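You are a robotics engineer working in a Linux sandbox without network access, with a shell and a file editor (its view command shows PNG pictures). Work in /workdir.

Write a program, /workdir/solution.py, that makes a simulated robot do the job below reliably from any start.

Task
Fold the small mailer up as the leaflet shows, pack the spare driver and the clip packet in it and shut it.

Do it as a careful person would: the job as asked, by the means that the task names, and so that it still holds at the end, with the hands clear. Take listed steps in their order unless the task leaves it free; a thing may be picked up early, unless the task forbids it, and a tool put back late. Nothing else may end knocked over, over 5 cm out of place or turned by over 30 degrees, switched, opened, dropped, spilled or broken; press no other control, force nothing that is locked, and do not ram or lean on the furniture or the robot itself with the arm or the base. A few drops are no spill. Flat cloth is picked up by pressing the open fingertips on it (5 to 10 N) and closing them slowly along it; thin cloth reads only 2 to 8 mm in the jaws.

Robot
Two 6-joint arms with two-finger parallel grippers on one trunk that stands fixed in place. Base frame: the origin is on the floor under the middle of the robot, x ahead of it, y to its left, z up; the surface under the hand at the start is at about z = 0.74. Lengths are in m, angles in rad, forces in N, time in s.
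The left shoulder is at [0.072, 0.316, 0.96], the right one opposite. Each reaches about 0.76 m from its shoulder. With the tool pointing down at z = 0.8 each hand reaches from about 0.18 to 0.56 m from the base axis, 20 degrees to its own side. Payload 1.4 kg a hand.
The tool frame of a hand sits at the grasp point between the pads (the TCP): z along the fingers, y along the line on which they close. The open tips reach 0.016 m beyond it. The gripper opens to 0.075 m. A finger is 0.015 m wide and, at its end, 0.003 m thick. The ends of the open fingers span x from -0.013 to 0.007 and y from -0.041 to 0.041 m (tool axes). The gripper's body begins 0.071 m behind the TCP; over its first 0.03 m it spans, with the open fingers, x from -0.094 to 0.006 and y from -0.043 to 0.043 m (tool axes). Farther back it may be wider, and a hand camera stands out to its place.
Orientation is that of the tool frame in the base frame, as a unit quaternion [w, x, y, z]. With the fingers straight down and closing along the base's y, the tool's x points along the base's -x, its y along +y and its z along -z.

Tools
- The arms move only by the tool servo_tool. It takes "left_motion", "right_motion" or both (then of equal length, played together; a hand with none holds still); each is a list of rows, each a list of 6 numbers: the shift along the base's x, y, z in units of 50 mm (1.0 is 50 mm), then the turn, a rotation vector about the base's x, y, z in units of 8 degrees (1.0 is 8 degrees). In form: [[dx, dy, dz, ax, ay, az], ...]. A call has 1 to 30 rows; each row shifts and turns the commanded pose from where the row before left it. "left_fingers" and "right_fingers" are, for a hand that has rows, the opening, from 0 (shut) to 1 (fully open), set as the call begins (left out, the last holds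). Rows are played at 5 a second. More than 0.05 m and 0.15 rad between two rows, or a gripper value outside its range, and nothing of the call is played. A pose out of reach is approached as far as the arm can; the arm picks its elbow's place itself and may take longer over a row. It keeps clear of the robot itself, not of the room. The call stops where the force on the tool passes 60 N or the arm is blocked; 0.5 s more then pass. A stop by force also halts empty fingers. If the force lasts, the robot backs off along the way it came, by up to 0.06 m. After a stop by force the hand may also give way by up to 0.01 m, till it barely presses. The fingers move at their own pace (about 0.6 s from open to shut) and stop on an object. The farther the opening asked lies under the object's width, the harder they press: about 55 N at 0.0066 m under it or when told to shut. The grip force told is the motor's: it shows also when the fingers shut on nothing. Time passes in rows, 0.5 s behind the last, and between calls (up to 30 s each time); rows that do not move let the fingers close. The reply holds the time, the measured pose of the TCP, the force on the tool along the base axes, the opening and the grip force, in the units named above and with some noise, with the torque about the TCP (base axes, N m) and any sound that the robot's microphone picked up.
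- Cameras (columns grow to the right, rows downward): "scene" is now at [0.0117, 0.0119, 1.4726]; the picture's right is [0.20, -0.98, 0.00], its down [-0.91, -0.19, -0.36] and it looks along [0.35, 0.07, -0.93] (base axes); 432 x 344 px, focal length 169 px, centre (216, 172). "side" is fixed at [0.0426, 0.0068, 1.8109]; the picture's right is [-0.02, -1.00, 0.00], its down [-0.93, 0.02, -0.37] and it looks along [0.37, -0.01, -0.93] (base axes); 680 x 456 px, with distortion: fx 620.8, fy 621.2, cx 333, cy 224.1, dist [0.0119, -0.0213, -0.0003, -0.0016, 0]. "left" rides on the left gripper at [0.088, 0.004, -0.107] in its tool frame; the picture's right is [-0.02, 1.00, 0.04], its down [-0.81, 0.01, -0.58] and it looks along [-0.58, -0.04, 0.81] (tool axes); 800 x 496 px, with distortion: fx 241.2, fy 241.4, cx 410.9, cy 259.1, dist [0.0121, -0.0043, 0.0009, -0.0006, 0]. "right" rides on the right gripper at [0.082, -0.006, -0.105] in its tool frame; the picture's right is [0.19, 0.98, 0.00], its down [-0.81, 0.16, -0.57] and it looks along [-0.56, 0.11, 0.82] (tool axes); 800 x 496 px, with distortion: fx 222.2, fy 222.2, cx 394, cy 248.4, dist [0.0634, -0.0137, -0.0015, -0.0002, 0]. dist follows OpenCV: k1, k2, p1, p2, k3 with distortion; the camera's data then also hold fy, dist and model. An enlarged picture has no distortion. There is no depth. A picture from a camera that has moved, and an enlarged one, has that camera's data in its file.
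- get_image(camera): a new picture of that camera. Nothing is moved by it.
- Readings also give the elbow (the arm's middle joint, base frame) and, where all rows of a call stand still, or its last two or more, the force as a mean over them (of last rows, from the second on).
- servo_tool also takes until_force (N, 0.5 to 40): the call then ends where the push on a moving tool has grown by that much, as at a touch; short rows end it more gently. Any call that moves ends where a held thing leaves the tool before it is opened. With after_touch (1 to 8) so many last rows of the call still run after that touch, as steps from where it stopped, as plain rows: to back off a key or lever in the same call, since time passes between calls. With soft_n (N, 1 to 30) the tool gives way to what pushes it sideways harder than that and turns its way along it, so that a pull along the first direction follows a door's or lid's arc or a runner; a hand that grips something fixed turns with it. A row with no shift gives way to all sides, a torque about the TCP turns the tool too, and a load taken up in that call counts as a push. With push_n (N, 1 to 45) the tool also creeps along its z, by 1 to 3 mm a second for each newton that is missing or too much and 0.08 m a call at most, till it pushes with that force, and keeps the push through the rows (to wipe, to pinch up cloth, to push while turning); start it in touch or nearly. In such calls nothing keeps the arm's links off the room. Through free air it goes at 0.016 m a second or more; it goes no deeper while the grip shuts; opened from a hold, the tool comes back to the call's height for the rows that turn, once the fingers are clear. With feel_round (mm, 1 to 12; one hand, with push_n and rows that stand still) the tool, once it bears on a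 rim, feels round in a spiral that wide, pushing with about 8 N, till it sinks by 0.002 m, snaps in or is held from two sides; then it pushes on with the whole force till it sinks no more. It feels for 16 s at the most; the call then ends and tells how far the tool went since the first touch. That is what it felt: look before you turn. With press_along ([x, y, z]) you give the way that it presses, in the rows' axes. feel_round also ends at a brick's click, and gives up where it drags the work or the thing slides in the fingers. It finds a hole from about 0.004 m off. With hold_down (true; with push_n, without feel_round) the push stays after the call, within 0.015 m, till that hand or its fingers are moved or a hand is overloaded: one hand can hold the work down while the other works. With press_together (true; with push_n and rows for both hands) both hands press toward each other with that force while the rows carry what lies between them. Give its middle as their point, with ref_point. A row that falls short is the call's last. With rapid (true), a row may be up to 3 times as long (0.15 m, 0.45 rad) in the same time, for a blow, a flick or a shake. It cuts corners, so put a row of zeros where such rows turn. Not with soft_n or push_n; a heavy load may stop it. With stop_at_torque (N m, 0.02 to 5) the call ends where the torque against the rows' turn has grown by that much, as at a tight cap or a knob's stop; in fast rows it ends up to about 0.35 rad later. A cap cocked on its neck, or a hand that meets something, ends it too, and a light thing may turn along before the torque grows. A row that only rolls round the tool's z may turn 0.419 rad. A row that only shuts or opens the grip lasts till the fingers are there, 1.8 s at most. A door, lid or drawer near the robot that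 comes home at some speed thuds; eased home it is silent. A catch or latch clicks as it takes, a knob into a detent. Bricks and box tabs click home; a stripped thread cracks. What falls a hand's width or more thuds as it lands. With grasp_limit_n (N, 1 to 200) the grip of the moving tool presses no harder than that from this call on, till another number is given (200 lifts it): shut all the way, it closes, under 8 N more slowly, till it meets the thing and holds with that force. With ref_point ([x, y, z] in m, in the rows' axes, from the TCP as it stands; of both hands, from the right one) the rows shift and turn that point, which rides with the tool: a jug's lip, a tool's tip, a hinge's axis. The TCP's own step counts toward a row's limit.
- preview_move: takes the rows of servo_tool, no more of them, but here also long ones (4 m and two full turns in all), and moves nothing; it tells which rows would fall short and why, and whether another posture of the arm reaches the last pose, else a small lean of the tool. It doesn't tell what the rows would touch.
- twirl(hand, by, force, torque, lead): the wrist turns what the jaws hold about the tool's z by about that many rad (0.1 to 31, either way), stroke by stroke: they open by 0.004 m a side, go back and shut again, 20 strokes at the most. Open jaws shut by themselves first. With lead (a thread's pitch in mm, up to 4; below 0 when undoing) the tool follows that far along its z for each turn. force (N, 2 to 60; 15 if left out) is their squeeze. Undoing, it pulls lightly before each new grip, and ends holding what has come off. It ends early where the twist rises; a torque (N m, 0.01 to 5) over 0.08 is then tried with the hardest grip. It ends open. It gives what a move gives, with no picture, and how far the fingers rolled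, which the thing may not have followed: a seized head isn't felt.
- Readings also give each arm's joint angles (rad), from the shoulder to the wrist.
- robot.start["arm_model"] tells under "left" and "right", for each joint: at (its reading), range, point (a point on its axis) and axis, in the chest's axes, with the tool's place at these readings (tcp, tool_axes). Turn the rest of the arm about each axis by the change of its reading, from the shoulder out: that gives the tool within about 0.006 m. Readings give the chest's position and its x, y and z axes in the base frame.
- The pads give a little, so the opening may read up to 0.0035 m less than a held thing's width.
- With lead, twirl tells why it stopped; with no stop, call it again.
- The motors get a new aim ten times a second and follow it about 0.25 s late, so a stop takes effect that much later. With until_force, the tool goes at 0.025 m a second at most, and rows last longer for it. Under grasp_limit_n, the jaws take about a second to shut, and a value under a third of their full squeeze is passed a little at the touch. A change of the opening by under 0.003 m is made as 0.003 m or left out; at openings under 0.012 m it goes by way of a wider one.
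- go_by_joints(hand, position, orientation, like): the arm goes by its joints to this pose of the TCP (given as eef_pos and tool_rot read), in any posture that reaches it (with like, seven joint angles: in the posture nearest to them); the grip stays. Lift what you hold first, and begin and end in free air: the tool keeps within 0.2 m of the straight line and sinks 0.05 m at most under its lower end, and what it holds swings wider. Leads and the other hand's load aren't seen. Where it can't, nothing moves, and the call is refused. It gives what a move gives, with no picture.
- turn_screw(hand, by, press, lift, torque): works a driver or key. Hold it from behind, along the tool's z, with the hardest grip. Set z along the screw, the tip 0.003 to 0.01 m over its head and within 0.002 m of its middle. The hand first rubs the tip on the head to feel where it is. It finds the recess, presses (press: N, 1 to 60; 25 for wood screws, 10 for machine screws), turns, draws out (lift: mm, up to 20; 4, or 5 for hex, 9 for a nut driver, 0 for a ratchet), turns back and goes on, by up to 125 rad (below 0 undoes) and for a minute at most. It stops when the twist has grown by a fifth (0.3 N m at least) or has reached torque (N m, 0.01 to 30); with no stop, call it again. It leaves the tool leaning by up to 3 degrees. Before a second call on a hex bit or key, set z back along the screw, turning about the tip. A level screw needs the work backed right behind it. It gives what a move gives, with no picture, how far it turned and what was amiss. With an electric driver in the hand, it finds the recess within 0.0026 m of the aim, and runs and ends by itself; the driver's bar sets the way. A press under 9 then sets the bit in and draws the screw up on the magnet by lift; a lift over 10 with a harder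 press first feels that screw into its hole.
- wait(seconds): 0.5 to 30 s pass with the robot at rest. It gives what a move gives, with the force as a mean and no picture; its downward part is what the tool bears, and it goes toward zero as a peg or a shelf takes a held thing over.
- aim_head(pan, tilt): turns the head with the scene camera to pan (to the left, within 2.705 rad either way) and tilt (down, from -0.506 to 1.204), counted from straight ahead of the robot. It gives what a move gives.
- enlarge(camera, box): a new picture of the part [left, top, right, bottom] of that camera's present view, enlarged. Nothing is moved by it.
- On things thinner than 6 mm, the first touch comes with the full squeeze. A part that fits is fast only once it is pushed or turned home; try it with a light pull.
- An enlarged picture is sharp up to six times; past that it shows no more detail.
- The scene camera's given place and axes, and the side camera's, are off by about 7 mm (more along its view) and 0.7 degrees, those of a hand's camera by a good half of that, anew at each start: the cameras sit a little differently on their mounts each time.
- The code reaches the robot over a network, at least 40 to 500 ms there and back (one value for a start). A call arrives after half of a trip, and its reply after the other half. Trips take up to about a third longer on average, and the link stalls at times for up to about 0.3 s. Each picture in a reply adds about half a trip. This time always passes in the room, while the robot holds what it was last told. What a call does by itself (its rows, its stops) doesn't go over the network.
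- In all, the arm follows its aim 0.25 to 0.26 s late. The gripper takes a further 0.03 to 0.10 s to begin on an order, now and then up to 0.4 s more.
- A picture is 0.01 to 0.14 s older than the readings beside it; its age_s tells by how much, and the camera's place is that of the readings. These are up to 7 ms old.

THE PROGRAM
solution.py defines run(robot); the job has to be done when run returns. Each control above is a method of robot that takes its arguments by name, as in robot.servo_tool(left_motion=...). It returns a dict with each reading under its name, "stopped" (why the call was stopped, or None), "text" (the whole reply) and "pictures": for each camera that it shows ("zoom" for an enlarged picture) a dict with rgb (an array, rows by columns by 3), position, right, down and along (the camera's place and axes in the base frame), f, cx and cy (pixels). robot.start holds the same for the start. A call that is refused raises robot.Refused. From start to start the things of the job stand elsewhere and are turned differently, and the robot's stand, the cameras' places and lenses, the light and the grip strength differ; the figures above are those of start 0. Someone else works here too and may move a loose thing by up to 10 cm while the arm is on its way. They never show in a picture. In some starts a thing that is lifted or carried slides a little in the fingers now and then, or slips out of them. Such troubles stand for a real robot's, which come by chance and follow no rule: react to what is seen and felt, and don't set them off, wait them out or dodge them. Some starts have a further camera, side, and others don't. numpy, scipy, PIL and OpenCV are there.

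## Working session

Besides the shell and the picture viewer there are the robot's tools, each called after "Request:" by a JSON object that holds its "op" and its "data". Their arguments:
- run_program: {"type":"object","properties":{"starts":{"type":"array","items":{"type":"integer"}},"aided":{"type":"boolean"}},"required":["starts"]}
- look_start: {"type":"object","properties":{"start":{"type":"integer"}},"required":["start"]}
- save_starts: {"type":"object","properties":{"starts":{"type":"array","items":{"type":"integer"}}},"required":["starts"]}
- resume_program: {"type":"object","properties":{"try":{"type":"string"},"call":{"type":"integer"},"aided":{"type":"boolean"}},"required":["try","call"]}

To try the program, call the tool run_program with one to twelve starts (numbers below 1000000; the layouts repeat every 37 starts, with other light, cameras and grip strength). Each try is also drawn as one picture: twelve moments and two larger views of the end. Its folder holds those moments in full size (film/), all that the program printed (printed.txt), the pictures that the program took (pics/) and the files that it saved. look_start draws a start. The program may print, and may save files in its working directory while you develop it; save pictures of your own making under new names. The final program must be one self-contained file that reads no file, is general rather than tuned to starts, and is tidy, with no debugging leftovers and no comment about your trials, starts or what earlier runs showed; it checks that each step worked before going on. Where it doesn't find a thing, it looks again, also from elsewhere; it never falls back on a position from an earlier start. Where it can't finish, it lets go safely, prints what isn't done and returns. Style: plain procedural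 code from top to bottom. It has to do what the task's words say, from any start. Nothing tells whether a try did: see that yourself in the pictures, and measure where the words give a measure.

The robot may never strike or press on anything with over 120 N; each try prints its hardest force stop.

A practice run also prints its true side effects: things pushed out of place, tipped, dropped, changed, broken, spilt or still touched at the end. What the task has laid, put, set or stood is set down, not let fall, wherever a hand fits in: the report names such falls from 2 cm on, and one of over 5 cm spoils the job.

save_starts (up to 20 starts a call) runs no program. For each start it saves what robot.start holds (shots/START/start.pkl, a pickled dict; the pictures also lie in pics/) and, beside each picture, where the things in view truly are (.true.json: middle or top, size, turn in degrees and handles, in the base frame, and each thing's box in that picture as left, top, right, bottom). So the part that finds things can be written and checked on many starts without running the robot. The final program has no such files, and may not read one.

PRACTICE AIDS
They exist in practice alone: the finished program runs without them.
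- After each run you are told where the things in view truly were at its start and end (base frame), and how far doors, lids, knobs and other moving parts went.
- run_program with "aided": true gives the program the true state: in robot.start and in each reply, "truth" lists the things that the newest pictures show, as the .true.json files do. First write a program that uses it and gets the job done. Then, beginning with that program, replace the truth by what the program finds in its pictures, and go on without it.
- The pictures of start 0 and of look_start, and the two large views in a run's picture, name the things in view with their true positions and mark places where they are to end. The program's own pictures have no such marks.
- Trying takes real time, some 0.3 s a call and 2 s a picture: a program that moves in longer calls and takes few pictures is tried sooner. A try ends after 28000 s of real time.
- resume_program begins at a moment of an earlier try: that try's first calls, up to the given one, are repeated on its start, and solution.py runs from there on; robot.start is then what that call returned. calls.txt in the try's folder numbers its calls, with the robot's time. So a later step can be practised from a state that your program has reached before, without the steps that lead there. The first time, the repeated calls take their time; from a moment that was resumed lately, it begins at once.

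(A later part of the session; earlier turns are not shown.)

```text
truly, parts that move: small mailer right front ear turns from 90 (shut) to 0 (open) degrees: -0 at the start, -54.9 to 155.5 on the way, 89.4 at the end; small mailer right inner wall turns from 90 (shut) to 0 (open) degrees: -0 at the start, -0 to 114.6 on the way, 95.3 at the end; small mailer right wall top turns from 90 (shut) to 0 (open) degrees: -0 at the start, -0 to 98.7 on the way, 84 at the end; small mailer right outer wall turns from 90 (shut) to 0 (open) degrees: -0 at the start, -0.1 to 90.5 on the way, 89.5 at the end; small mailer tuck flap turns from 90 (shut) to 0 (open) degrees: -0 at the start, -0 to 124.9 on the way, 88.1 at the end; small mailer front wall turns from 90 (shut) to 0 (open) degrees: 0 at the start, 0 to 153.8 on the way, 89.3 at the end; small mailer right back ear turns from 90 (shut) to 0 (open) degrees: 0 at the start, -66.5 to 147 on the way, 89.5 at the end; small mailer back wall turns from 90 (shut) to 0 (open) degrees: -0 at the start, -0 to 159.5 on the way, 91.2 at the end

start 38: the program ran to its end; ended at 1350 s after 612 calls; force stops 0; side effects: none; picture: runs/088_start38/film.png
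truly, at the start (base frame, m): small mailer middle [0.487, -0.094, 0.75], turned 32.0 degrees; spare driver middle [0.335, 0.222, 0.758], turned 110.0 degrees; small mailer inside top [0.485, -0.091, 0.751], turned 32.0 degrees; clip packet middle [0.334, -0.402, 0.756], turned -163.0 degrees; small mailer left lid wing middle [0.32, -0.009, 0.75], turned to 0.0 degrees (shut 90.0, open 0.0); small mailer tuck flap middle [0.364, 0.106, 0.75], turned to -0.0 degrees (shut 90.0, open 0.0); small mailer lid middle [0.404, 0.042, 0.75], turned to -0.0 degrees (shut 90.0, open 0.0); small mailer left inner wall middle [0.332, -0.189, 0.75], turned to -0.0 degrees (shut 90.0, open 0.0); small mailer left back ear middle [0.354, -0.083, 0.75], turned to 0.0 degrees (shut 90.0, open 0.0); small mailer left wall top middle [0.359, -0.173, 0.75], turned to -0.0 degrees (shut 90.0, open 0.0); small mailer left outer wall middle [0.387, -0.156, 0.75], turned to -0.0 degrees (shut 90.0, open 0.0); small mailer back wall middle [0.445, -0.025, 0.75], turned to -0.0 degrees (shut 90.0, open 0.0); small mailer left front ear middle [0.437, -0.218, 0.75], turned to -0.0 degrees (shut 90.0, open 0.0); small mailer right lid wing middle [0.487, 0.093, 0.75], turned to 0.0 degrees (shut 90.0, open 0.0); small mailer right back ear middle [0.537, 0.029, 0.75], turned to 0.0 degrees (shut 90.0, open 0.0); small mailer front wall middle [0.529, -0.163, 0.75], turned to 0.0 degrees (shut 90.0, open 0.0)
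truly, at the end (base frame, m): small mailer middle [0.416, 0.003, 0.75], turned -90.0 degrees; spare driver middle [0.431, 0.001, 0.761], turned -90.0 degrees; small mailer inside top [0.42, 0.003, 0.751], turned -90.0 degrees; clip packet middle [0.425, 0.005, 0.778], turned -89.0 degrees; small mailer right wall top middle [0.416, -0.082, 0.808], turned to 86.1 degrees (shut 90.0, open 0.0); small mailer left wall top middle [0.415, 0.088, 0.808], turned to 83.9 degrees (shut 90.0, open 0.0); small mailer right front ear middle [0.387, -0.082, 0.778], turned to 89.4 degrees (shut 90.0, open 0.0); small mailer left front ear middle [0.386, 0.088, 0.778], turned to 89.4 degrees (shut 90.0, open 0.0); small mailer right outer wall middle [0.416, -0.086, 0.779], turned to 89.5 degrees (shut 90.0, open 0.0); small mailer left outer wall middle [0.415, 0.091, 0.779], turned to 89.5 degrees (shut 90.0, open 0.0); small mailer right inner wall middle [0.416, -0.079, 0.78], turned to 93.2 degrees (shut 90.0, open 0.0); small mailer right lid wing middle [0.417, -0.074, 0.785], turned to 91.0 degrees (shut 90.0, open 0.0); small mailer left inner wall middle [0.415, 0.084, 0.781], turned to 95.3 degrees (shut 90.0, open 0.0); small mailer left lid wing middle [0.416, 0.08, 0.785], turned to 89.0 degrees (shut 90.0, open 0.0); small mailer right back ear middle [0.444, -0.082, 0.777], turned to 89.5 degrees (shut 90.0, open 0.0); small mailer left back ear middle [0.444, 0.088, 0.777], turned to 89.5 degrees (shut 90.0, open 0.0)
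truly, parts that move: small mailer left lid wing turns from 90 (shut) to 0 (open) degrees: 0 at the start, 0 to 172 on the way, 89 at the end; small mailer tuck flap turns from 90 (shut) to 0 (open) degrees: -0 at the start, -0 to 122.3 on the way, 88.2 at the end; small mailer lid turns from 90 (shut) to 0 (open) degrees: -0 at the start, -0.8 to 91.4 on the way, 91.3 at the end; small mailer left inner wall turns from 90 (shut) to 0 (open) degrees: -0 at the start, -0 to 111 on the way, 95.3 at the end; small mailer left back ear turns from 90 (shut) to 0 (open) degrees: 0 at the start, -49.3 to 146.4 on the way, 89.5 at the end; small mailer left wall top turns from 90 (shut) to 0 (open) degrees: -0 at the start, -0 to 99 on the way, 83.9 at the end; small mailer left outer wall turns from 90 (shut) to 0 (open) degrees: -0 at the start, -0.1 to 90.4 on the way, 89.5 at the end; small mailer back wall turns from 90 (shut) to 0 (open) degrees: -0 at the start, -0 to 154.7 on the way, 91.2 at the end

start 44: the program ran to its end; ended at 1286 s after 631 calls; force stops 0; side effects: none; picture: runs/088_start44/film.png
truly, at the start (base frame, m): small mailer middle [0.49, -0.122, 0.75], turned -44.0 degrees; spare driver middle [0.542, 0.173, 0.758], turned 103.0 degrees; small mailer inside top [0.493, -0.119, 0.751], turned -44.0 degrees; clip packet middle [0.635, -0.465, 0.757], turned 70.0 degrees; small mailer right front ear middle [0.512, -0.253, 0.75], turned to -0.0 degrees (shut 90.0, open 0.0); small mailer front wall middle [0.434, -0.179, 0.75], turned to 0.0 degrees (shut 90.0, open 0.0)
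truly, at the end (base frame, m): small mailer middle [0.448, 0.001, 0.75], turned -89.0 degrees; spare driver middle [0.466, -0.003, 0.761], turned -90.0 degrees; small mailer inside top [0.452, 0.001, 0.751], turned -89.0 degrees; clip packet middle [0.462, -0.001, 0.778], turned 91.0 degrees; small mailer right wall top middle [0.45, -0.084, 0.808], turned to 94.9 degrees (shut 90.0, open 0.0); small mailer right front ear middle [0.42, -0.085, 0.778], turned to 89.4 degrees (shut 90.0, open 0.0); small mailer left wall top middle [0.447, 0.086, 0.808], turned to 80.6 degrees (shut 90.0, open 0.0); small mailer right outer wall middle [0.45, -0.088, 0.779], turned to 89.5 degrees (shut 90.0, open 0.0); small mailer left front ear middle [0.417, 0.085, 0.778], turned to 89.4 degrees (shut 90.0, open 0.0); small mailer left outer wall middle [0.447, 0.089, 0.779], turned to 89.6 degrees (shut 90.0, open 0.0); small mailer right inner wall middle [0.45, -0.081, 0.779], turned to 84.4 degrees (shut 90.0, open 0.0); small mailer right lid wing middle [0.45, -0.075, 0.785], turned to 93.7 degrees (shut 90.0, open 0.0); small mailer left inner wall middle [0.447, 0.082, 0.781], turned to 98.6 degrees (shut 90.0, open 0.0); small mailer left lid wing middle [0.448, 0.078, 0.784], turned to 89.0 degrees (shut 90.0, open 0.0); small mailer right back ear middle [0.478, -0.084, 0.777], turned to 89.5 degrees (shut 90.0, open 0.0); small mailer left back ear middle [0.475, 0.086, 0.777], turned to 89.5 degrees (shut 90.0, open 0.0)
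truly, parts that move: small mailer right front ear turns from 90 (shut) to 0 (open) degrees: -0 at the start, -54.2 to 156.7 on the way, 89.4 at the end; small mailer front wall turns from 90 (shut) to 0 (open) degrees: 0 at the start, 0 to 154.7 on the way, 89.3 at the end; small mailer left front ear turns from 90 (shut) to 0 (open) degrees: -0 at the start, -57.9 to 151.5 on the way, 89.4 at the end; small mailer right outer wall turns from 90 (shut) to 0 (open) degrees: -0 at the start, -0.1 to 90.5 on the way, 89.5 at the end; small mailer right wall top turns from 90 (shut) to 0 (open) degrees: -0 at the start, -0.1 to 98.1 on the way, 94.9 at the end; small mailer right inner wall turns from 90 (shut) to 0 (open) degrees: -0 at the start, -0.1 to 110 on the way, 84.4 at the end; small mailer left outer wall turns from 90 (shut) to 0 (open) degrees: -0 at the start, -0.3 to 90.4 on the way, 89.6 at the end; small mailer left wall top turns from 90 (shut) to 0 (open) degrees: -0 at the start, -0 to 99.2 on the way, 80.6 at the end

start 49: the program ran to its end; ended at 1146 s after 582 calls; force stops 0; side effects: none; picture: runs/088_start49/film.png
truly, at the start (base frame, m): small mailer middle [0.486, -0.1, 0.735], turned -125.0 degrees; spare driver middle [0.507, 0.117, 0.743], turned -176.0 degrees; small mailer inside top [0.489, -0.102, 0.736], turned -125.0 degrees; clip packet middle [0.495, -0.42, 0.741], turned -133.0 degrees; small mailer right inner wall middle [0.381, -0.248, 0.735], turned to -0.0 degrees (shut 90.0, open 0.0); small mailer right wall top middle [0.399, -0.222, 0.735], turned to -0.0 degrees (shut 90.0, open 0.0)
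truly, at the end (base frame, m): small mailer middle [0.438, -0.001, 0.735], turned -90.0 degrees; spare driver middle [0.45, -0.006, 0.746], turned 90.0 degrees; small mailer inside top [0.442, -0.001, 0.736], turned -90.0 degrees; clip packet middle [0.453, 0.004, 0.764], turned -91.0 degrees; small mailer right wall top middle [0.439, -0.087, 0.793], turned to 84.8 degrees (shut 90.0, open 0.0); small mailer right front ear middle [0.41, -0.087, 0.763], turned to 89.5 degrees (shut 90.0, open 0.0); small mailer left wall top middle [0.438, 0.084, 0.794], turned to 80.5 degrees (shut 90.0, open 0.0); small mailer right outer wall middle [0.439, -0.09, 0.764], turned to 89.5 degrees (shut 90.0, open 0.0); small mailer left front ear middle [0.408, 0.083, 0.763], turned to 89.4 degrees (shut 90.0, open 0.0); small mailer right inner wall middle [0.439, -0.083, 0.765], turned to 94.4 degrees (shut 90.0, open 0.0); small mailer left outer wall middle [0.438, 0.087, 0.764], turned to 89.6 degrees (shut 90.0, open 0.0); small mailer right lid wing middle [0.44, -0.078, 0.77], turned to 92.1 degrees (shut 90.0, open 0.0); small mailer left inner wall middle [0.438, 0.08, 0.766], turned to 98.7 degrees (shut 90.0, open 0.0); small mailer left lid wing middle [0.439, 0.076, 0.77], turned to 89.0 degrees (shut 90.0, open 0.0); small mailer right back ear middle [0.467, -0.086, 0.762], turned to 89.5 degrees (shut 90.0, open 0.0); small mailer left back ear middle [0.466, 0.084, 0.762], turned to 89.5 degrees (shut 90.0, open 0.0)
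truly, parts that move: small mailer right inner wall turns from 90 (shut) to 0 (open) degrees: -0 at the start, -0.4 to 110.8 on the way, 94.4 at the end; small mailer right wall top turns from 90 (shut) to 0 (open) degrees: -0 at the start, -0 to 98.6 on the way, 84.8 at the end; small mailer right outer wall turns from 90 (shut) to 0 (open) degrees: -0 at the start, -0.4 to 90.5 on the way, 89.5 at the end; small mailer right back ear turns from 90 (shut) to 0 (open) degrees: 0 at the start, -71.7 to 148.6 on the way, 89.5 at the end; small mailer right front ear turns from 90 (shut) to 0 (open) degrees: -0 at the start, -55.1 to 158.4 on the way, 89.5 at the end; small mailer right lid wing turns from 90 (shut) to 0 (open) degrees: 0 at the start, -0.6 to 172 on the way, 92.1 at the end; small mailer back wall turns from 90 (shut) to 0 (open) degrees: -0 at the start, -0 to 160.5 on the way, 91.2 at the end; small mailer front wall turns from 90 (shut) to 0 (open) degrees: 0 at the start, 0 to 153.8 on the way, 89.2 at the end

start 64: the program ran to its end; ended at 1283 s after 632 calls; force stops 0; side effects: none; picture: runs/088_start64/film.png
truly, at the start (base frame, m): small mailer middle [0.47, -0.133, 0.747], turned 60.0 degrees; spare driver middle [0.411, 0.245, 0.754], turned -112.0 degrees; small mailer inside top [0.466, -0.131, 0.749], turned 60.0 degrees; clip packet middle [0.311, -0.319, 0.754], turned 124.0 degrees; small mailer tuck flap middle [0.266, -0.016, 0.747], turned to -0.0 degrees (shut 90.0, open 0.0); small mailer right lid wing middle [0.38, 0.032, 0.747], turned to 0.0 degrees (shut 90.0, open 0.0); small mailer lid middle [0.331, -0.053, 0.747], turned to -0.0 degrees (shut 90.0, open 0.0); small mailer left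 back ear middle [0.348, -0.187, 0.747], turned to 0.0 degrees (shut 90.0, open 0.0); small mailer left inner wall middle [0.38, -0.29, 0.747], turned to -0.0 degrees (shut 90.0, open 0.0); small mailer left wall top middle [0.395, -0.263, 0.747], turned to -0.0 degrees (shut 90.0, open 0.0); small mailer left outer wall middle [0.411, -0.235, 0.747], turned to -0.0 degrees (shut 90.0, open 0.0); small mailer left lid wing middle [0.282, -0.138, 0.747], turned to 0.0 degrees (shut 90.0, open 0.0); small mailer right back ear middle [0.454, 0.0, 0.747], turned to 0.0 degrees (shut 90.0, open 0.0); small mailer back wall middle [0.4, -0.093, 0.747], turned to -0.0 degrees (shut 90.0, open 0.0); small mailer left front ear middle [0.485, -0.265, 0.747], turned to -0.0 degrees (shut 90.0, open 0.0); small mailer front wall middle [0.539, -0.172, 0.747], turned to 0.0 degrees (shut 90.0, open 0.0)
truly, at the end (base frame, m): small mailer middle [0.413, 0.004, 0.747], turned -91.0 degrees; spare driver middle [0.43, -0.002, 0.757], turned 89.0 degrees; clip packet middle [0.426, 0.004, 0.773], turned 90.0 degrees; small mailer left wall top middle [0.414, 0.09, 0.806], turned to 81.0 degrees (shut 90.0, open 0.0); small mailer right wall top middle [0.413, -0.081, 0.805], turned to 86.3 degrees (shut 90.0, open 0.0); small mailer left front ear middle [0.385, 0.09, 0.775], turned to 89.4 degrees (shut 90.0, open 0.0); small mailer left outer wall middle [0.414, 0.093, 0.776], turned to 89.6 degrees (shut 90.0, open 0.0); small mailer right front ear middle [0.383, -0.08, 0.775], turned to 89.4 degrees (shut 90.0, open 0.0); small mailer right outer wall middle [0.412, -0.084, 0.776], turned to 89.5 degrees (shut 90.0, open 0.0); small mailer left inner wall middle [0.414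, 0.086, 0.778], turned to 98.2 degrees (shut 90.0, open 0.0); small mailer left lid wing middle [0.415, 0.082, 0.782], turned to 89.0 degrees (shut 90.0, open 0.0); small mailer right inner wall middle [0.413, -0.077, 0.777], turned to 92.9 degrees (shut 90.0, open 0.0); small mailer right lid wing middle [0.414, -0.072, 0.782], turned to 92.6 degrees (shut 90.0, open 0.0); small mailer left back ear middle [0.443, 0.089, 0.774], turned to 89.5 degrees (shut 90.0, open 0.0); small mailer right back ear middle [0.441, -0.081, 0.774], turned to 89.5 degrees (shut 90.0, open 0.0); small mailer lid middle [0.414, 0.004, 0.803], turned to 91.3 degrees (shut 90.0, open 0.0)
truly, parts that move: small mailer tuck flap turns from 90 (shut) to 0 (open) degrees: -0 at the start, -0 to 127.4 on the way, 88.2 at the end; small mailer right lid wing turns from 90 (shut) to 0 (open) degrees: 0 at the start, -1 to 172 on the way, 92.6 at the end; small mailer lid turns from 90 (shut) to 0 (open) degrees: -0 at the start, -6.3 to 91.4 on the way, 91.3 at the end; small mailer left back ear turns from 90 (shut) to 0 (open) degrees: 0 at the start, -64.1 to 149.4 on the way, 89.5 at the end; small mailer left inner wall turns from 90 (shut) to 0 (open) degrees: -0 at the start, -0 to 111 on the way, 98.2 at the end; small mailer left wall top turns from 90 (shut) to 0 (open) degrees: -0 at the start, -0 to 99.1 on the way, 81 at the end; small mailer left outer wall turns from 90 (shut) to 0 (open) degrees: -0 at the start, -0.1 to 90.5 on the way, 89.6 at the end; small mailer left lid wing turns from 90 (shut) to 0 (open) degrees: 0 at the start, -5.7 to 172 on the way, 89 at the end

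start 69: the program ran to its end; ended at 1334 s after 658 calls; force stops 0; side effects: none; picture: runs/088_start69/film.png
truly, at the start (base frame, m): small mailer middle [0.373, -0.055, 0.74], turned -32.0 degrees; spare driver middle [0.244, 0.314, 0.748], turned 162.0 degrees; small mailer inside top [0.375, -0.051, 0.742], turned -32.0 degrees; clip packet middle [0.496, -0.361, 0.747], turned -90.0 degrees; small mailer left inner wall middle [0.22, 0.042, 0.74], turned to -0.0 degrees (shut 90.0, open 0.0); small mailer left wall top middle [0.247, 0.025, 0.74], turned to -0.0 degrees (shut 90.0, open 0.0); small mailer left back ear middle [0.325, 0.069, 0.74], turned to 0.0 degrees (shut 90.0, open 0.0); small mailer left outer wall middle [0.274, 0.008, 0.74], turned to -0.0 degrees (shut 90.0, open 0.0); small mailer left lid wing middle [0.376, 0.133, 0.74], turned to 0.0 degrees (shut 90.0, open 0.0); small mailer left front ear middle [0.24, -0.064, 0.74], turned to -0.0 degrees (shut 90.0, open 0.0); small mailer back wall middle [0.416, 0.013, 0.74], turned to -0.0 degrees (shut 90.0, open 0.0); small mailer lid middle [0.458, 0.08, 0.74], turned to -0.0 degrees (shut 90.0, open 0.0); small mailer front wall middle [0.33, -0.123, 0.74], turned to 0.0 degrees (shut 90.0, open 0.0); small mailer tuck flap middle [0.499, 0.143, 0.74], turned to -0.0 degrees (shut 90.0, open 0.0); small mailer right back ear middle [0.506, -0.046, 0.74], turned to 0.0 degrees (shut 90.0, open 0.0); small mailer right lid wing middle [0.541, 0.028, 0.74], turned to 0.0 degrees (shut 90.0, open 0.0)
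truly, at the end (base frame, m): small mailer middle [0.473, 0.028, 0.74], turned -79.0 degrees; spare driver middle [0.492, 0.027, 0.751], turned -80.0 degrees; small mailer inside top [0.477, 0.028, 0.742], turned -79.0 degrees; clip packet middle [0.49, 0.028, 0.769], turned 101.0 degrees; small mailer left lid wing middle [0.457, 0.103, 0.811], turned to 88.8 degrees (shut 90.0, open 0.0); small mailer left wall top middle [0.457, 0.111, 0.799], turned to 84.6 degrees (shut 90.0, open 0.0); small mailer left front ear middle [0.429, 0.106, 0.767], turned to 89.5 degrees (shut 90.0, open 0.0); small mailer left outer wall middle [0.457, 0.115, 0.769], turned to 89.5 degrees (shut 90.0, open 0.0); small mailer left inner wall middle [0.458, 0.108, 0.771], turned to 94.7 degrees (shut 90.0, open 0.0); small mailer left back ear middle [0.486, 0.117, 0.767], turned to 89.5 degrees (shut 90.0, open 0.0); small mailer tuck flap middle [0.421, 0.018, 0.849], turned to 55.5 degrees (shut 90.0, open 0.0); small mailer lid middle [0.484, 0.03, 0.828], turned to 52.5 degrees (shut 90.0, open 0.0); small mailer right lid wing middle [0.485, -0.048, 0.811], turned to 91.7 degrees (shut 90.0, open 0.0); small mailer right wall top middle [0.489, -0.056, 0.798], turned to 86.2 degrees (shut 90.0, open 0.0); small mailer right front ear middle [0.461, -0.061, 0.767], turned to 89.5 degrees (shut 90.0, open 0.0); small mailer front wall middle [0.423, 0.018, 0.769], turned to 90.7 degrees (shut 90.0, open 0.0)
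truly, parts that move: small mailer left inner wall turns from 90 (shut) to 0 (open) degrees: -0 at the start, -0 to 111.2 on the way, 94.7 at the end; small mailer left wall top turns from 90 (shut) to 0 (open) degrees: -0 at the start, -0 to 98.7 on the way, 84.6 at the end; small mailer left back ear turns from 90 (shut) to 0 (open) degrees: 0 at the start, -54.5 to 148.5 on the way, 89.5 at the end; small mailer left outer wall turns from 90 (shut) to 0 (open) degrees: -0 at the start, -0.1 to 90.4 on the way, 89.5 at the end; small mailer left lid wing turns from 90 (shut) to 0 (open) degrees: 0 at the start, -2.8 to 172 on the way, 88.8 at the end; small mailer left front ear turns from 90 (shut) to 0 (open) degrees: -0 at the start, -56 to 153.1 on the way, 89.5 at the end; small mailer back wall turns from 90 (shut) to 0 (open) degrees: -0 at the start, -0 to 155.9 on the way, 90.9 at the end; small mailer lid turns from 90 (shut) to 0 (open) degrees: -0 at the start, -4 to 86.9 on the way, 52.5 at the end
The mailer is not shut: the lid doesn't stay shut.

start 41: the program ran to its end; ended at 1479 s after 699 calls; force stops 0; side effects: none; picture: runs/088_start41/film.png
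truly, at the start (base frame, m): small mailer middle [0.402, -0.185, 0.742], turned -54.0 degrees; spare driver middle [0.361, -0.467, 0.75], turned -83.0 degrees; small mailer inside top [0.405, -0.182, 0.744], turned -54.0 degrees; clip packet middle [0.482, 0.179, 0.749], turned 145.0 degrees; small mailer right front ear middle [0.401, -0.318, 0.742], turned to -0.0 degrees (shut 90.0, open 0.0); small mailer front wall middle [0.337, -0.232, 0.742], turned to 0.0 degrees (shut 90.0, open 0.0); small mailer right outer wall middle [0.471, -0.28, 0.742], turned to -0.0 degrees (shut 90.0, open 0.0); small mailer right wall top middle [0.49, -0.306, 0.742], turned to -0.0 degrees (shut 90.0, open 0.0); small mailer right inner wall middle [0.508, -0.331, 0.742], turned to -0.0 degrees (shut 90.0, open 0.0); small mailer left front ear middle [0.274, -0.145, 0.742], turned to -0.0 degrees (shut 90.0, open 0.0); small mailer right back ear middle [0.529, -0.225, 0.742], turned to 0.0 degrees (shut 90.0, open 0.0); small mailer back wall middle [0.467, -0.137, 0.742], turned to -0.0 degrees (shut 90.0, open 0.0); small mailer left outer wall middle [0.332, -0.09, 0.742], turned to -0.0 degrees (shut 90.0, open 0.0); small mailer left wall top middle [0.313, -0.064, 0.742], turned to -0.0 degrees (shut 90.0, open 0.0); small mailer right lid wing middle [0.588, -0.17, 0.742], turned to 0.0 degrees (shut 90.0, open 0.0); small mailer left back ear middle [0.402, -0.051, 0.742], turned to 0.0 degrees (shut 90.0, open 0.0)
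truly, at the end (base frame, m): small mailer middle [0.418, -0.001, 0.742], turned -90.0 degrees; spare driver middle [0.434, 0.007, 0.753], turned 92.0 degrees; small mailer inside top [0.422, -0.001, 0.744], turned -90.0 degrees; clip packet middle [0.432, -0.008, 0.771], turned -90.0 degrees; small mailer left wall top middle [0.418, 0.085, 0.801], turned to 82.2 degrees (shut 90.0, open 0.0); small mailer right wall top middle [0.418, -0.086, 0.8], turned to 92.8 degrees (shut 90.0, open 0.0); small mailer left front ear middle [0.389, 0.085, 0.77], turned to 89.4 degrees (shut 90.0, open 0.0); small mailer right front ear middle [0.388, -0.086, 0.77], turned to 89.4 degrees (shut 90.0, open 0.0); small mailer left outer wall middle [0.418, 0.088, 0.772], turned to 89.6 degrees (shut 90.0, open 0.0); small mailer right outer wall middle [0.418, -0.089, 0.772], turned to 89.5 degrees (shut 90.0, open 0.0); small mailer left inner wall middle [0.418, 0.081, 0.773], turned to 97.0 degrees (shut 90.0, open 0.0); small mailer left lid wing middle [0.419, 0.077, 0.777], turned to 89.0 degrees (shut 90.0, open 0.0); small mailer right inner wall middle [0.418, -0.082, 0.772], turned to 86.5 degrees (shut 90.0, open 0.0); small mailer right lid wing middle [0.419, -0.076, 0.777], turned to 92.9 degrees (shut 90.0, open 0.0); small mailer left back ear middle [0.447, 0.085, 0.77], turned to 89.5 degrees (shut 90.0, open 0.0); small mailer right back ear middle [0.446, -0.086, 0.77], turned to 89.5 degrees (shut 90.0, open 0.0)
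truly, parts that move: small mailer right front ear turns from 90 (shut) to 0 (open) degrees: -0 at the start, -51.2 to 155.6 on the way, 89.4 at the end; small mailer front wall turns from 90 (shut) to 0 (open) degrees: 0 at the start, 0 to 154.1 on the way, 89.3 at the end; small mailer right outer wall turns from 90 (shut) to 0 (open) degrees: -0 at the start, -0.1 to 90.5 on the way, 89.5 at the end; small mailer right wall top turns from 90 (shut) to 0 (open) degrees: -0 at the start, -0.1 to 98.9 on the way, 92.8 at the end; small mailer right inner wall turns from 90 (shut) to 0 (open) degrees: -0 at the start, -0 to 111.6 on the way, 86.5 at the end; small mailer left front ear turns from 90 (shut) to 0 (open) degrees: -0 at the start, -56.2 to 155.9 on the way, 89.4 at the end; small mailer right back ear turns from 90 (shut) to 0 (open) degrees: 0 at the start, -68.4 to 149.9 on the way, 89.5 at the end; small mailer back wall turns from 90 (shut) to 0 (open) degrees: -0 at the start, -0 to 159.4 on the way, 91.1 at the end
The mailer is not shut: the lid doesn't stay shut.

start 42: the program ran to its end; ended at 1601 s after 685 calls; force stops 0; side effects: none; picture: runs/088_start42/film.png
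truly, at the start (base frame, m): small mailer middle [0.435, -0.036, 0.733], turned -44.0 degrees; spare driver middle [0.468, 0.259, 0.741], turned -120.0 degrees; small mailer inside top [0.438, -0.033, 0.735], turned -44.0 degrees; clip packet middle [0.382, -0.317, 0.74], turned -62.0 degrees; small mailer front wall middle [0.38, -0.094, 0.733], turned to 0.0 degrees (shut 90.0, open 0.0); small mailer left front ear middle [0.303, -0.019, 0.733], turned to -0.0 degrees (shut 90.0, open 0.0); small mailer right front ear middle [0.458, -0.167, 0.733], turned to -0.0 degrees (shut 90.0, open 0.0); small mailer left outer wall middle [0.35, 0.045, 0.733], turned to -0.0 degrees (shut 90.0, open 0.0); small mailer left wall top middle [0.327, 0.068, 0.733], turned to -0.0 degrees (shut 90.0, open 0.0); small mailer right outer wall middle [0.52, -0.117, 0.733], turned to -0.0 degrees (shut 90.0, open 0.0); small mailer left inner wall middle [0.304, 0.089, 0.733], turned to -0.0 degrees (shut 90.0, open 0.0); small mailer right wall top middle [0.544, -0.14, 0.733], turned to -0.0 degrees (shut 90.0, open 0.0); small mailer back wall middle [0.491, 0.022, 0.733], turned to -0.0 degrees (shut 90.0, open 0.0); small mailer left back ear middle [0.412, 0.095, 0.733], turned to 0.0 degrees (shut 90.0, open 0.0); small mailer right inner wall middle [0.566, -0.161, 0.733], turned to -0.0 degrees (shut 90.0, open 0.0); small mailer right back ear middle [0.568, -0.053, 0.733], turned to 0.0 degrees (shut 90.0, open 0.0)
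truly, at the end (base frame, m): small mailer middle [0.416, 0.002, 0.733], turned -91.0 degrees; spare driver middle [0.431, -0.004, 0.744], turned 88.0 degrees; small mailer inside top [0.42, 0.002, 0.735], turned -91.0 degrees; clip packet middle [0.428, 0.003, 0.762], turned -90.0 degrees; small mailer left wall top middle [0.417, 0.087, 0.792], turned to 82.1 degrees (shut 90.0, open 0.0); small mailer right wall top middle [0.415, -0.083, 0.791], turned to 87.5 degrees (shut 90.0, open 0.0); small mailer left front ear middle [0.387, 0.088, 0.761], turned to 89.4 degrees (shut 90.0, open 0.0); small mailer left outer wall middle [0.417, 0.091, 0.762], turned to 89.6 degrees (shut 90.0, open 0.0); small mailer left inner wall middle [0.417, 0.084, 0.764], turned to 97.1 degrees (shut 90.0, open 0.0); small mailer left lid wing middle [0.418, 0.079, 0.768], turned to 89.0 degrees (shut 90.0, open 0.0); small mailer right front ear middle [0.386, -0.083, 0.761], turned to 89.4 degrees (shut 90.0, open 0.0); small mailer right outer wall middle [0.415, -0.086, 0.762], turned to 89.5 degrees (shut 90.0, open 0.0); small mailer left back ear middle [0.445, 0.087, 0.76], turned to 89.5 degrees (shut 90.0, open 0.0); small mailer right inner wall middle [0.415, -0.079, 0.763], turned to 91.7 degrees (shut 90.0, open 0.0); small mailer right lid wing middle [0.416, -0.074, 0.768], turned to 91.9 degrees (shut 90.0, open 0.0); small mailer right back ear middle [0.443, -0.083, 0.76], turned to 89.5 degrees (shut 90.0, open 0.0)
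truly, parts that move: small mailer front wall turns from 90 (shut) to 0 (open) degrees: 0 at the start, 0 to 153.7 on the way, 89.3 at the end; small mailer left front ear turns from 90 (shut) to 0 (open) degrees: -0 at the start, -54.7 to 152.8 on the way, 89.4 at the end; small mailer right front ear turns from 90 (shut) to 0 (open) degrees: -0 at the start, -50.5 to 153.3 on the way, 89.4 at the end; small mailer left outer wall turns from 90 (shut) to 0 (open) degrees: -0 at the start, -0.1 to 90.5 on the way, 89.6 at the end; small mailer left wall top turns from 90 (shut) to 0 (open) degrees: -0 at the start, -0 to 99.1 on the way, 82.1 at the end; small mailer right outer wall turns from 90 (shut) to 0 (open) degrees: -0 at the start, -0.1 to 90.5 on the way, 89.5 at the end; small mailer left inner wall turns from 90 (shut) to 0 (open) degrees: -0 at the start, -0.5 to 110.9 on the way, 97.1 at the end; small mailer right wall top turns from 90 (shut) to 0 (open) degrees: -0 at the start, -0 to 98.6 on the way, 87.5 at the end
The mailer is not shut: the lid doesn't stay shut.
```

```bash
cd /workdir && ls runs | tail -12 && bash dev/b.sh 88 3 13 37 38 44 49 64 69 41 42 2>&1 | cut -c1-220
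```

```text
087_start3
087_start36
088_start13
088_start3
088_start37
088_start38
088_start41
088_start42
088_start44
088_start49
088_start64
088_start69
[3] 5 strokes; e222,0.15|555 fold_wings moved(2 4 1) lid=25 tuck=60/69 Ltop=81/90 Linner=98/89 Lwing=87/104 Rtop=81/91 Rinner=98/88 Rwing=104|568 square_wing moved(2 0 0) tuck=59/69 Ltop=81/90 Linner=98/89 Lwing=87/103 R
[13] 3 strokes; e258,0.26|CUT 43 <lambda> the jaws are empty|AGAIN(311 fold_ears front=84 back=74 Lfe=88 Lbe=75)|570 fold_wings moved(-0 4 -0) lid=25 tuck=62/68 Lwing=92/104 Rwing=87/104|583 square_wing moved(2 0 0) tuck
[37] 4 strokes; e244,-0.15|598 tuck_in moved(-6 -2 0) lid=90 tuck=88 Ltop=81/86 Linner=98/94 Lwing=63/89| # end 598 t=1321 real 1373 cpu 106
[38] 3 strokes; e224,0.05|AGAIN(253 start_side )|AGAIN(323 fold_ears back=72 Rfe=88 Rbe=75)|612 tuck_in lid=87/91 tuck=82/88 Lwing=90 Rtop=81/86 Rinner=98/93 # end 612 t=1349 real 1403 cpu 112
[44] 3 strokes; e360,0.02|AGAIN(303 fold_ears front=86 Lfe=91/88 Lbe=67)|AGAIN(338 fold_ears back=73 Rfe=91 Rbe=76)|418 roll_side moved(0 -1 -0) front=89 back=91/86 lid=-6/1 tuck=18/14 Rbe=90 Router=90 Rtop=81 Rinner=98|
[49] 3 strokes; e350,0.17|582 tuck_in moved(0 -0 -0) lid=87/91 tuck=80/88 Lwing=76/89 Rwing=85/92| # end 582 t=1146 real 1200 cpu 104
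[64] 5 strokes; e282,0.10|632 tuck_in moved(0 -0 -0) lid=88/91 tuck=81/88 Lwing=85/89 Rtop=81/86 Rinner=98/93| # end 632 t=1282 real 1341 cpu 109
[69] 2 strokes; e202,0.00|571 tuck_in moved(2 10 -7) lid=51 tuck=62/55 Lwing=81/89 Rtop=81/86 Rinner=98/93 Rwing=74/92|AGAIN(tuck_in)|598 tuck_in moved(-8 10 7) tuck=62/55 Lwing=87 Rtop=81/86 Rinner=98/93 Rwing=82/92|AGA
[41] 5 strokes; e282,0.11|613 tuck_in moved(0 -1 -0) lid=88/91 tuck=74/88 Lwing=80/89 Rtop=81/92 Rinner=98/87|AGAIN(tuck_in)|639 tuck_in moved(-0 0 -0) tuck=63/88 Lwing=61/89 Rtop=81/93 Rinner=98/86 Rwing=89/93|AGAIN(tuc
[42] 3 strokes; e242,-0.02|545 fold_wings moved(-3 3 0) lid=25 Lwing=90/104 Rwing=103|558 square_wing moved(-2 -0 -0) tuck=65/70 Lwing=89/103 Rwing=84|599 tuck_in moved(0 -0 -0) lid=50/91 tuck=89 Lwing=80/89 Rwing=128/92
```

```bash
cd /workdir && cat src/g_main.py && wc -l src/*.py && cat dev/b.sh
```

```text
# ---------------------------------------------------------------- the job

def perform(step):
    """Do a step, or let go if it is cut short, and bring the hands back to their sides."""
    for action in (step, stand_by, stand_by):
        try:
            action()
            if action is stand_by:
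                return
        except (InterruptedError, S['robot'].Refused):
            let_go()
    raise RuntimeError("the hands can't be drawn back")


def bring_to_place():
    """Carry the mailer to its place, if it has strayed from there and can be gripped."""
    for _ in range(4):
        off = inv(S['place']) @ S['box']
        if norm(off[:2, 3]) < 25 and abs(bearing(off[:, 0])) < 7 or S['folds']['back'] < 65 or S['folds']['tuck'] > 45:
            return
        perform(carry_mailer)
        look()
    raise RuntimeError("it can't be brought to its place")


def work_through(failure, *stages):
    """Each stage is a step and a test of its result. Always do the step after the last result that shows."""
    tries, S['try'] = [0] * len(stages), 0
    while True:
        k = max([k + 1 for k, (_, done) in enumerate(stages) if done()], default=0)
        if k == len(stages):
            return
        if tries[k] == 4:
            raise RuntimeError(failure)
        S['try'] = tries[k]
        tries[k] += 1
        bring_to_place()
        perform(stages[k][0])
        look()


def folded(angle, *names):
    return lambda: all(S['folds'][name] >= angle for name in names)


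def stands(wall):
    return lambda: S['folds'][wall] >= 86 - 2 * S['try']


def side_started():
    return on_panel(own('inner'), S['folds'], [-208 * SIDE[who(L)], 0, 0])[0][2] > 7


def side_rolled():
    outer, top, inner = (S['folds'][own(name)] for name in ('outer', 'top', 'inner'))
    return outer > 80 and outer + top + inner > 255


def tuck_inside():
    _, y, z = on_panel('tuck', S['folds'], [0, 260, 0])[0]
    return y > -60 and z < 52


def is_shut():
    return tuck_inside() and S['folds']['lid'] > 84


def clear_table():
    for name in (DRIVER, PACKET):
        find_item(name)
    for name in (DRIVER, PACKET) * 6:
        if not is_parked(name):
            stand_by(WIDE, 180)
            perform(lambda: park(name))
            find_item(DRIVER)
            find_item(PACKET)
    if not (is_parked(DRIVER) and is_parked(PACKET)):
        raise RuntimeError('there is no room to fold the mailer')


def place_blank():
    """Make room, bring the blank to its working place and look at it there."""
    clear_table()
    yaw = 0 if S['box'][0, 0] > 0 else 180
    slide_to(turning_place(), None, 50)
    slide_to(turning_place(), yaw, 60)
    slide_to(apply(working_place(yaw), MIDDLE), yaw, 10)
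    return sight_closely()


def fold_box():
    S['flip'] = S['box'][0, 0] < 0
    S['place'] = working_place(180 * S['flip'])
    work_through("the back wall doesn't stay up", (start_tuck, folded(8, 'tuck')),
                 (start_back_wall, folded(18, 'back')), (fold_back_wall, stands('back')))
    work_through("the front wall doesn't stay up", (start_front_wall, folded(6, 'front')),
                 (fold_front_wall, stands('front')))
    S['place'] = working_place(-90)
    bring_to_place()
    for S['flip'] in (False, True):
        work_through("a side can't be lifted", (start_side, side_started))
    for S['flip'] in (False, True):
        work_through("the ears don't stay in", (fold_ears, folded(79, own('front ear'), own('back ear'))))
    for S['flip'] in (True, False):
        creased = folded(30, own('top'))
        work_through("a side wall doesn't lock", (start_side, side_started), (raise_side, folded(18, own('outer'))),
                     (crease_side, creased), (straighten_walls, lambda: creased() and folded(83, 'front', 'back')()),
                     (roll_side, side_rolled), (regrip_side, lambda: side_rolled() and who(L) in S['locked']))


def pack_box():
    for name in (DRIVER, PACKET):
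        find_item(name)
        for _ in range(6):
            if is_packed(name):
                break
            bring_to_place()
            perform(lambda: pack(name) if handy_grip(S['items'][name]) else park(name))
            look()
            find_item(name)
        else:
            raise RuntimeError(f"the {name} can't be packed")


def shut_box():
    S['flip'] = False
    work_through("the tuck doesn't stay folded", (fold_tuck, folded(52, 'tuck')))
    work_through("the wings don't stay folded", (fold_wings, folded(55, 'left wing', 'right wing')))
    for S['flip'] in (True, False):
        perform(square_wing)
        look()
    work_through("the lid doesn't stay shut", (tuck_in, tuck_inside), (press_lid, is_shut))
    work_through("it stands at the table's edge", (push_mailer, lambda: edge_room() > 12))


def run(robot):
    S.update(robot=robot, reply=robot.start, clicks=0, flip=False, table=741, head=np.zeros(6), rounds=[],
             cal=dict.fromkeys(SIDE, CAL_MEAN), trims=dict.fromkeys(SIDE, 0), tips={L: [], R: []},
             colours={}, items={}, folds=dict.fromkeys(PANELS, 0), expected={}, locked=set())
    S['cmd'] = {h: reading(h) for h in SIDE}
    left_to_do = 'folded, packed and shut'
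    try:
        stand_by(WIDE, 180)
        call('aim_head', pan=0, tilt=1.0)
        find_blank()
        calibrate_from(sight_from_above)
        stand_by(WIDE, 180)
        S['edge'] = find_table_edge()
        calibrate_from(place_blank)
        fold_box()
        left_to_do = 'packed and shut'
        pack_box()
        left_to_do = 'shut'
        shut_box()
    except (RuntimeError, InterruptedError, robot.Refused) as trouble:
        let_go()
        print(f'The mailer is not {left_to_do}: {trouble}.')
   362 src/a_arm.py
    60 src/b_model.py
   355 src/c_see.py
   150 src/d_track.py
   263 src/e_items.py
     8 src/ed.py
   487 src/f_folds.py
     4 src/fixcol.py
   159 src/g_main.py
    12 src/mk.py
    12 src/t_data.py
    60 src/t_dry.py
    15 src/t_find.py
    13 src/t_lay.py
    26 src/t_park.py
    12 src/t_pics.py
     5 src/t_show.py
    10 src/t_spot.py
    20 src/t_survey.py
    29 src/t_track.py
     9 src/t_tv.py
   132 src/x_dev.py
    17 src/y1.py
  2220 total
# b.sh RUN START...: only what is unusual (repeats, cuts, big moves, tracker errors)
cd /workdir; r=$1; shift; for s in "$@"; do python3 - runs/$(printf %03d $r)_start$s/log.txt $s <<'P'
import sys,re
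out=[]; L=open(sys.argv[1]).read().split('\n'); drags=sum(l.startswith('- drag') for l in L); last=None
for l in L:
    w=l.split()
    if l.startswith('- edge'): out.append('e'+','.join(w[2:]))
    if l.startswith('= '):
        mv=[abs(int(x)) for x in re.search(r'moved\(([^)]*)',l)[1].split()]; err=re.search(r'err \[([^]]*)',l)
        bad=[m[0] for m in re.finditer(r'(\w+)=(-?\d+)/(-?\d+)',l) if abs(int(m[2])-int(m[3]))>6 and int(m[3])>=0 and m[1][1:] not in('top','inner')]
        last=re.sub(r'err \[[^]]*\] tilt \S+ |moved\(-?[0-4] -?[0-4] -?[0-2]\) ?','',l[2:])
        if max(mv[:2])>12 or mv[2]>5 or bad or 'views' in l or err and max(abs(float(x)) for x in err[1].split())>2.5: out.append(l[2:]); last=None
    if l.startswith('> ') and w[-1] in '123' and len(w)>3 and w[2]!='<lambda>': out+= [f'AGAIN({last or w[2]})']
    if l.startswith('> ') and w[2] in('regrip_side','press_lid','push_mailer'): out.append(l[2:])
    if l.startswith('!') and not re.search(r'let_go\+|heard: click|held thing left|wait\+1',l): out.append(re.sub(r'^! (TEXT )?|; the commanded.*|approached as far.*','',l)[:90])
    if l.startswith('# end') or 'Error' in l: out.append((last or '')+' '+l)
print(f'[{sys.argv[2]}] {drags} strokes;','|'.join(out))
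P
done
```

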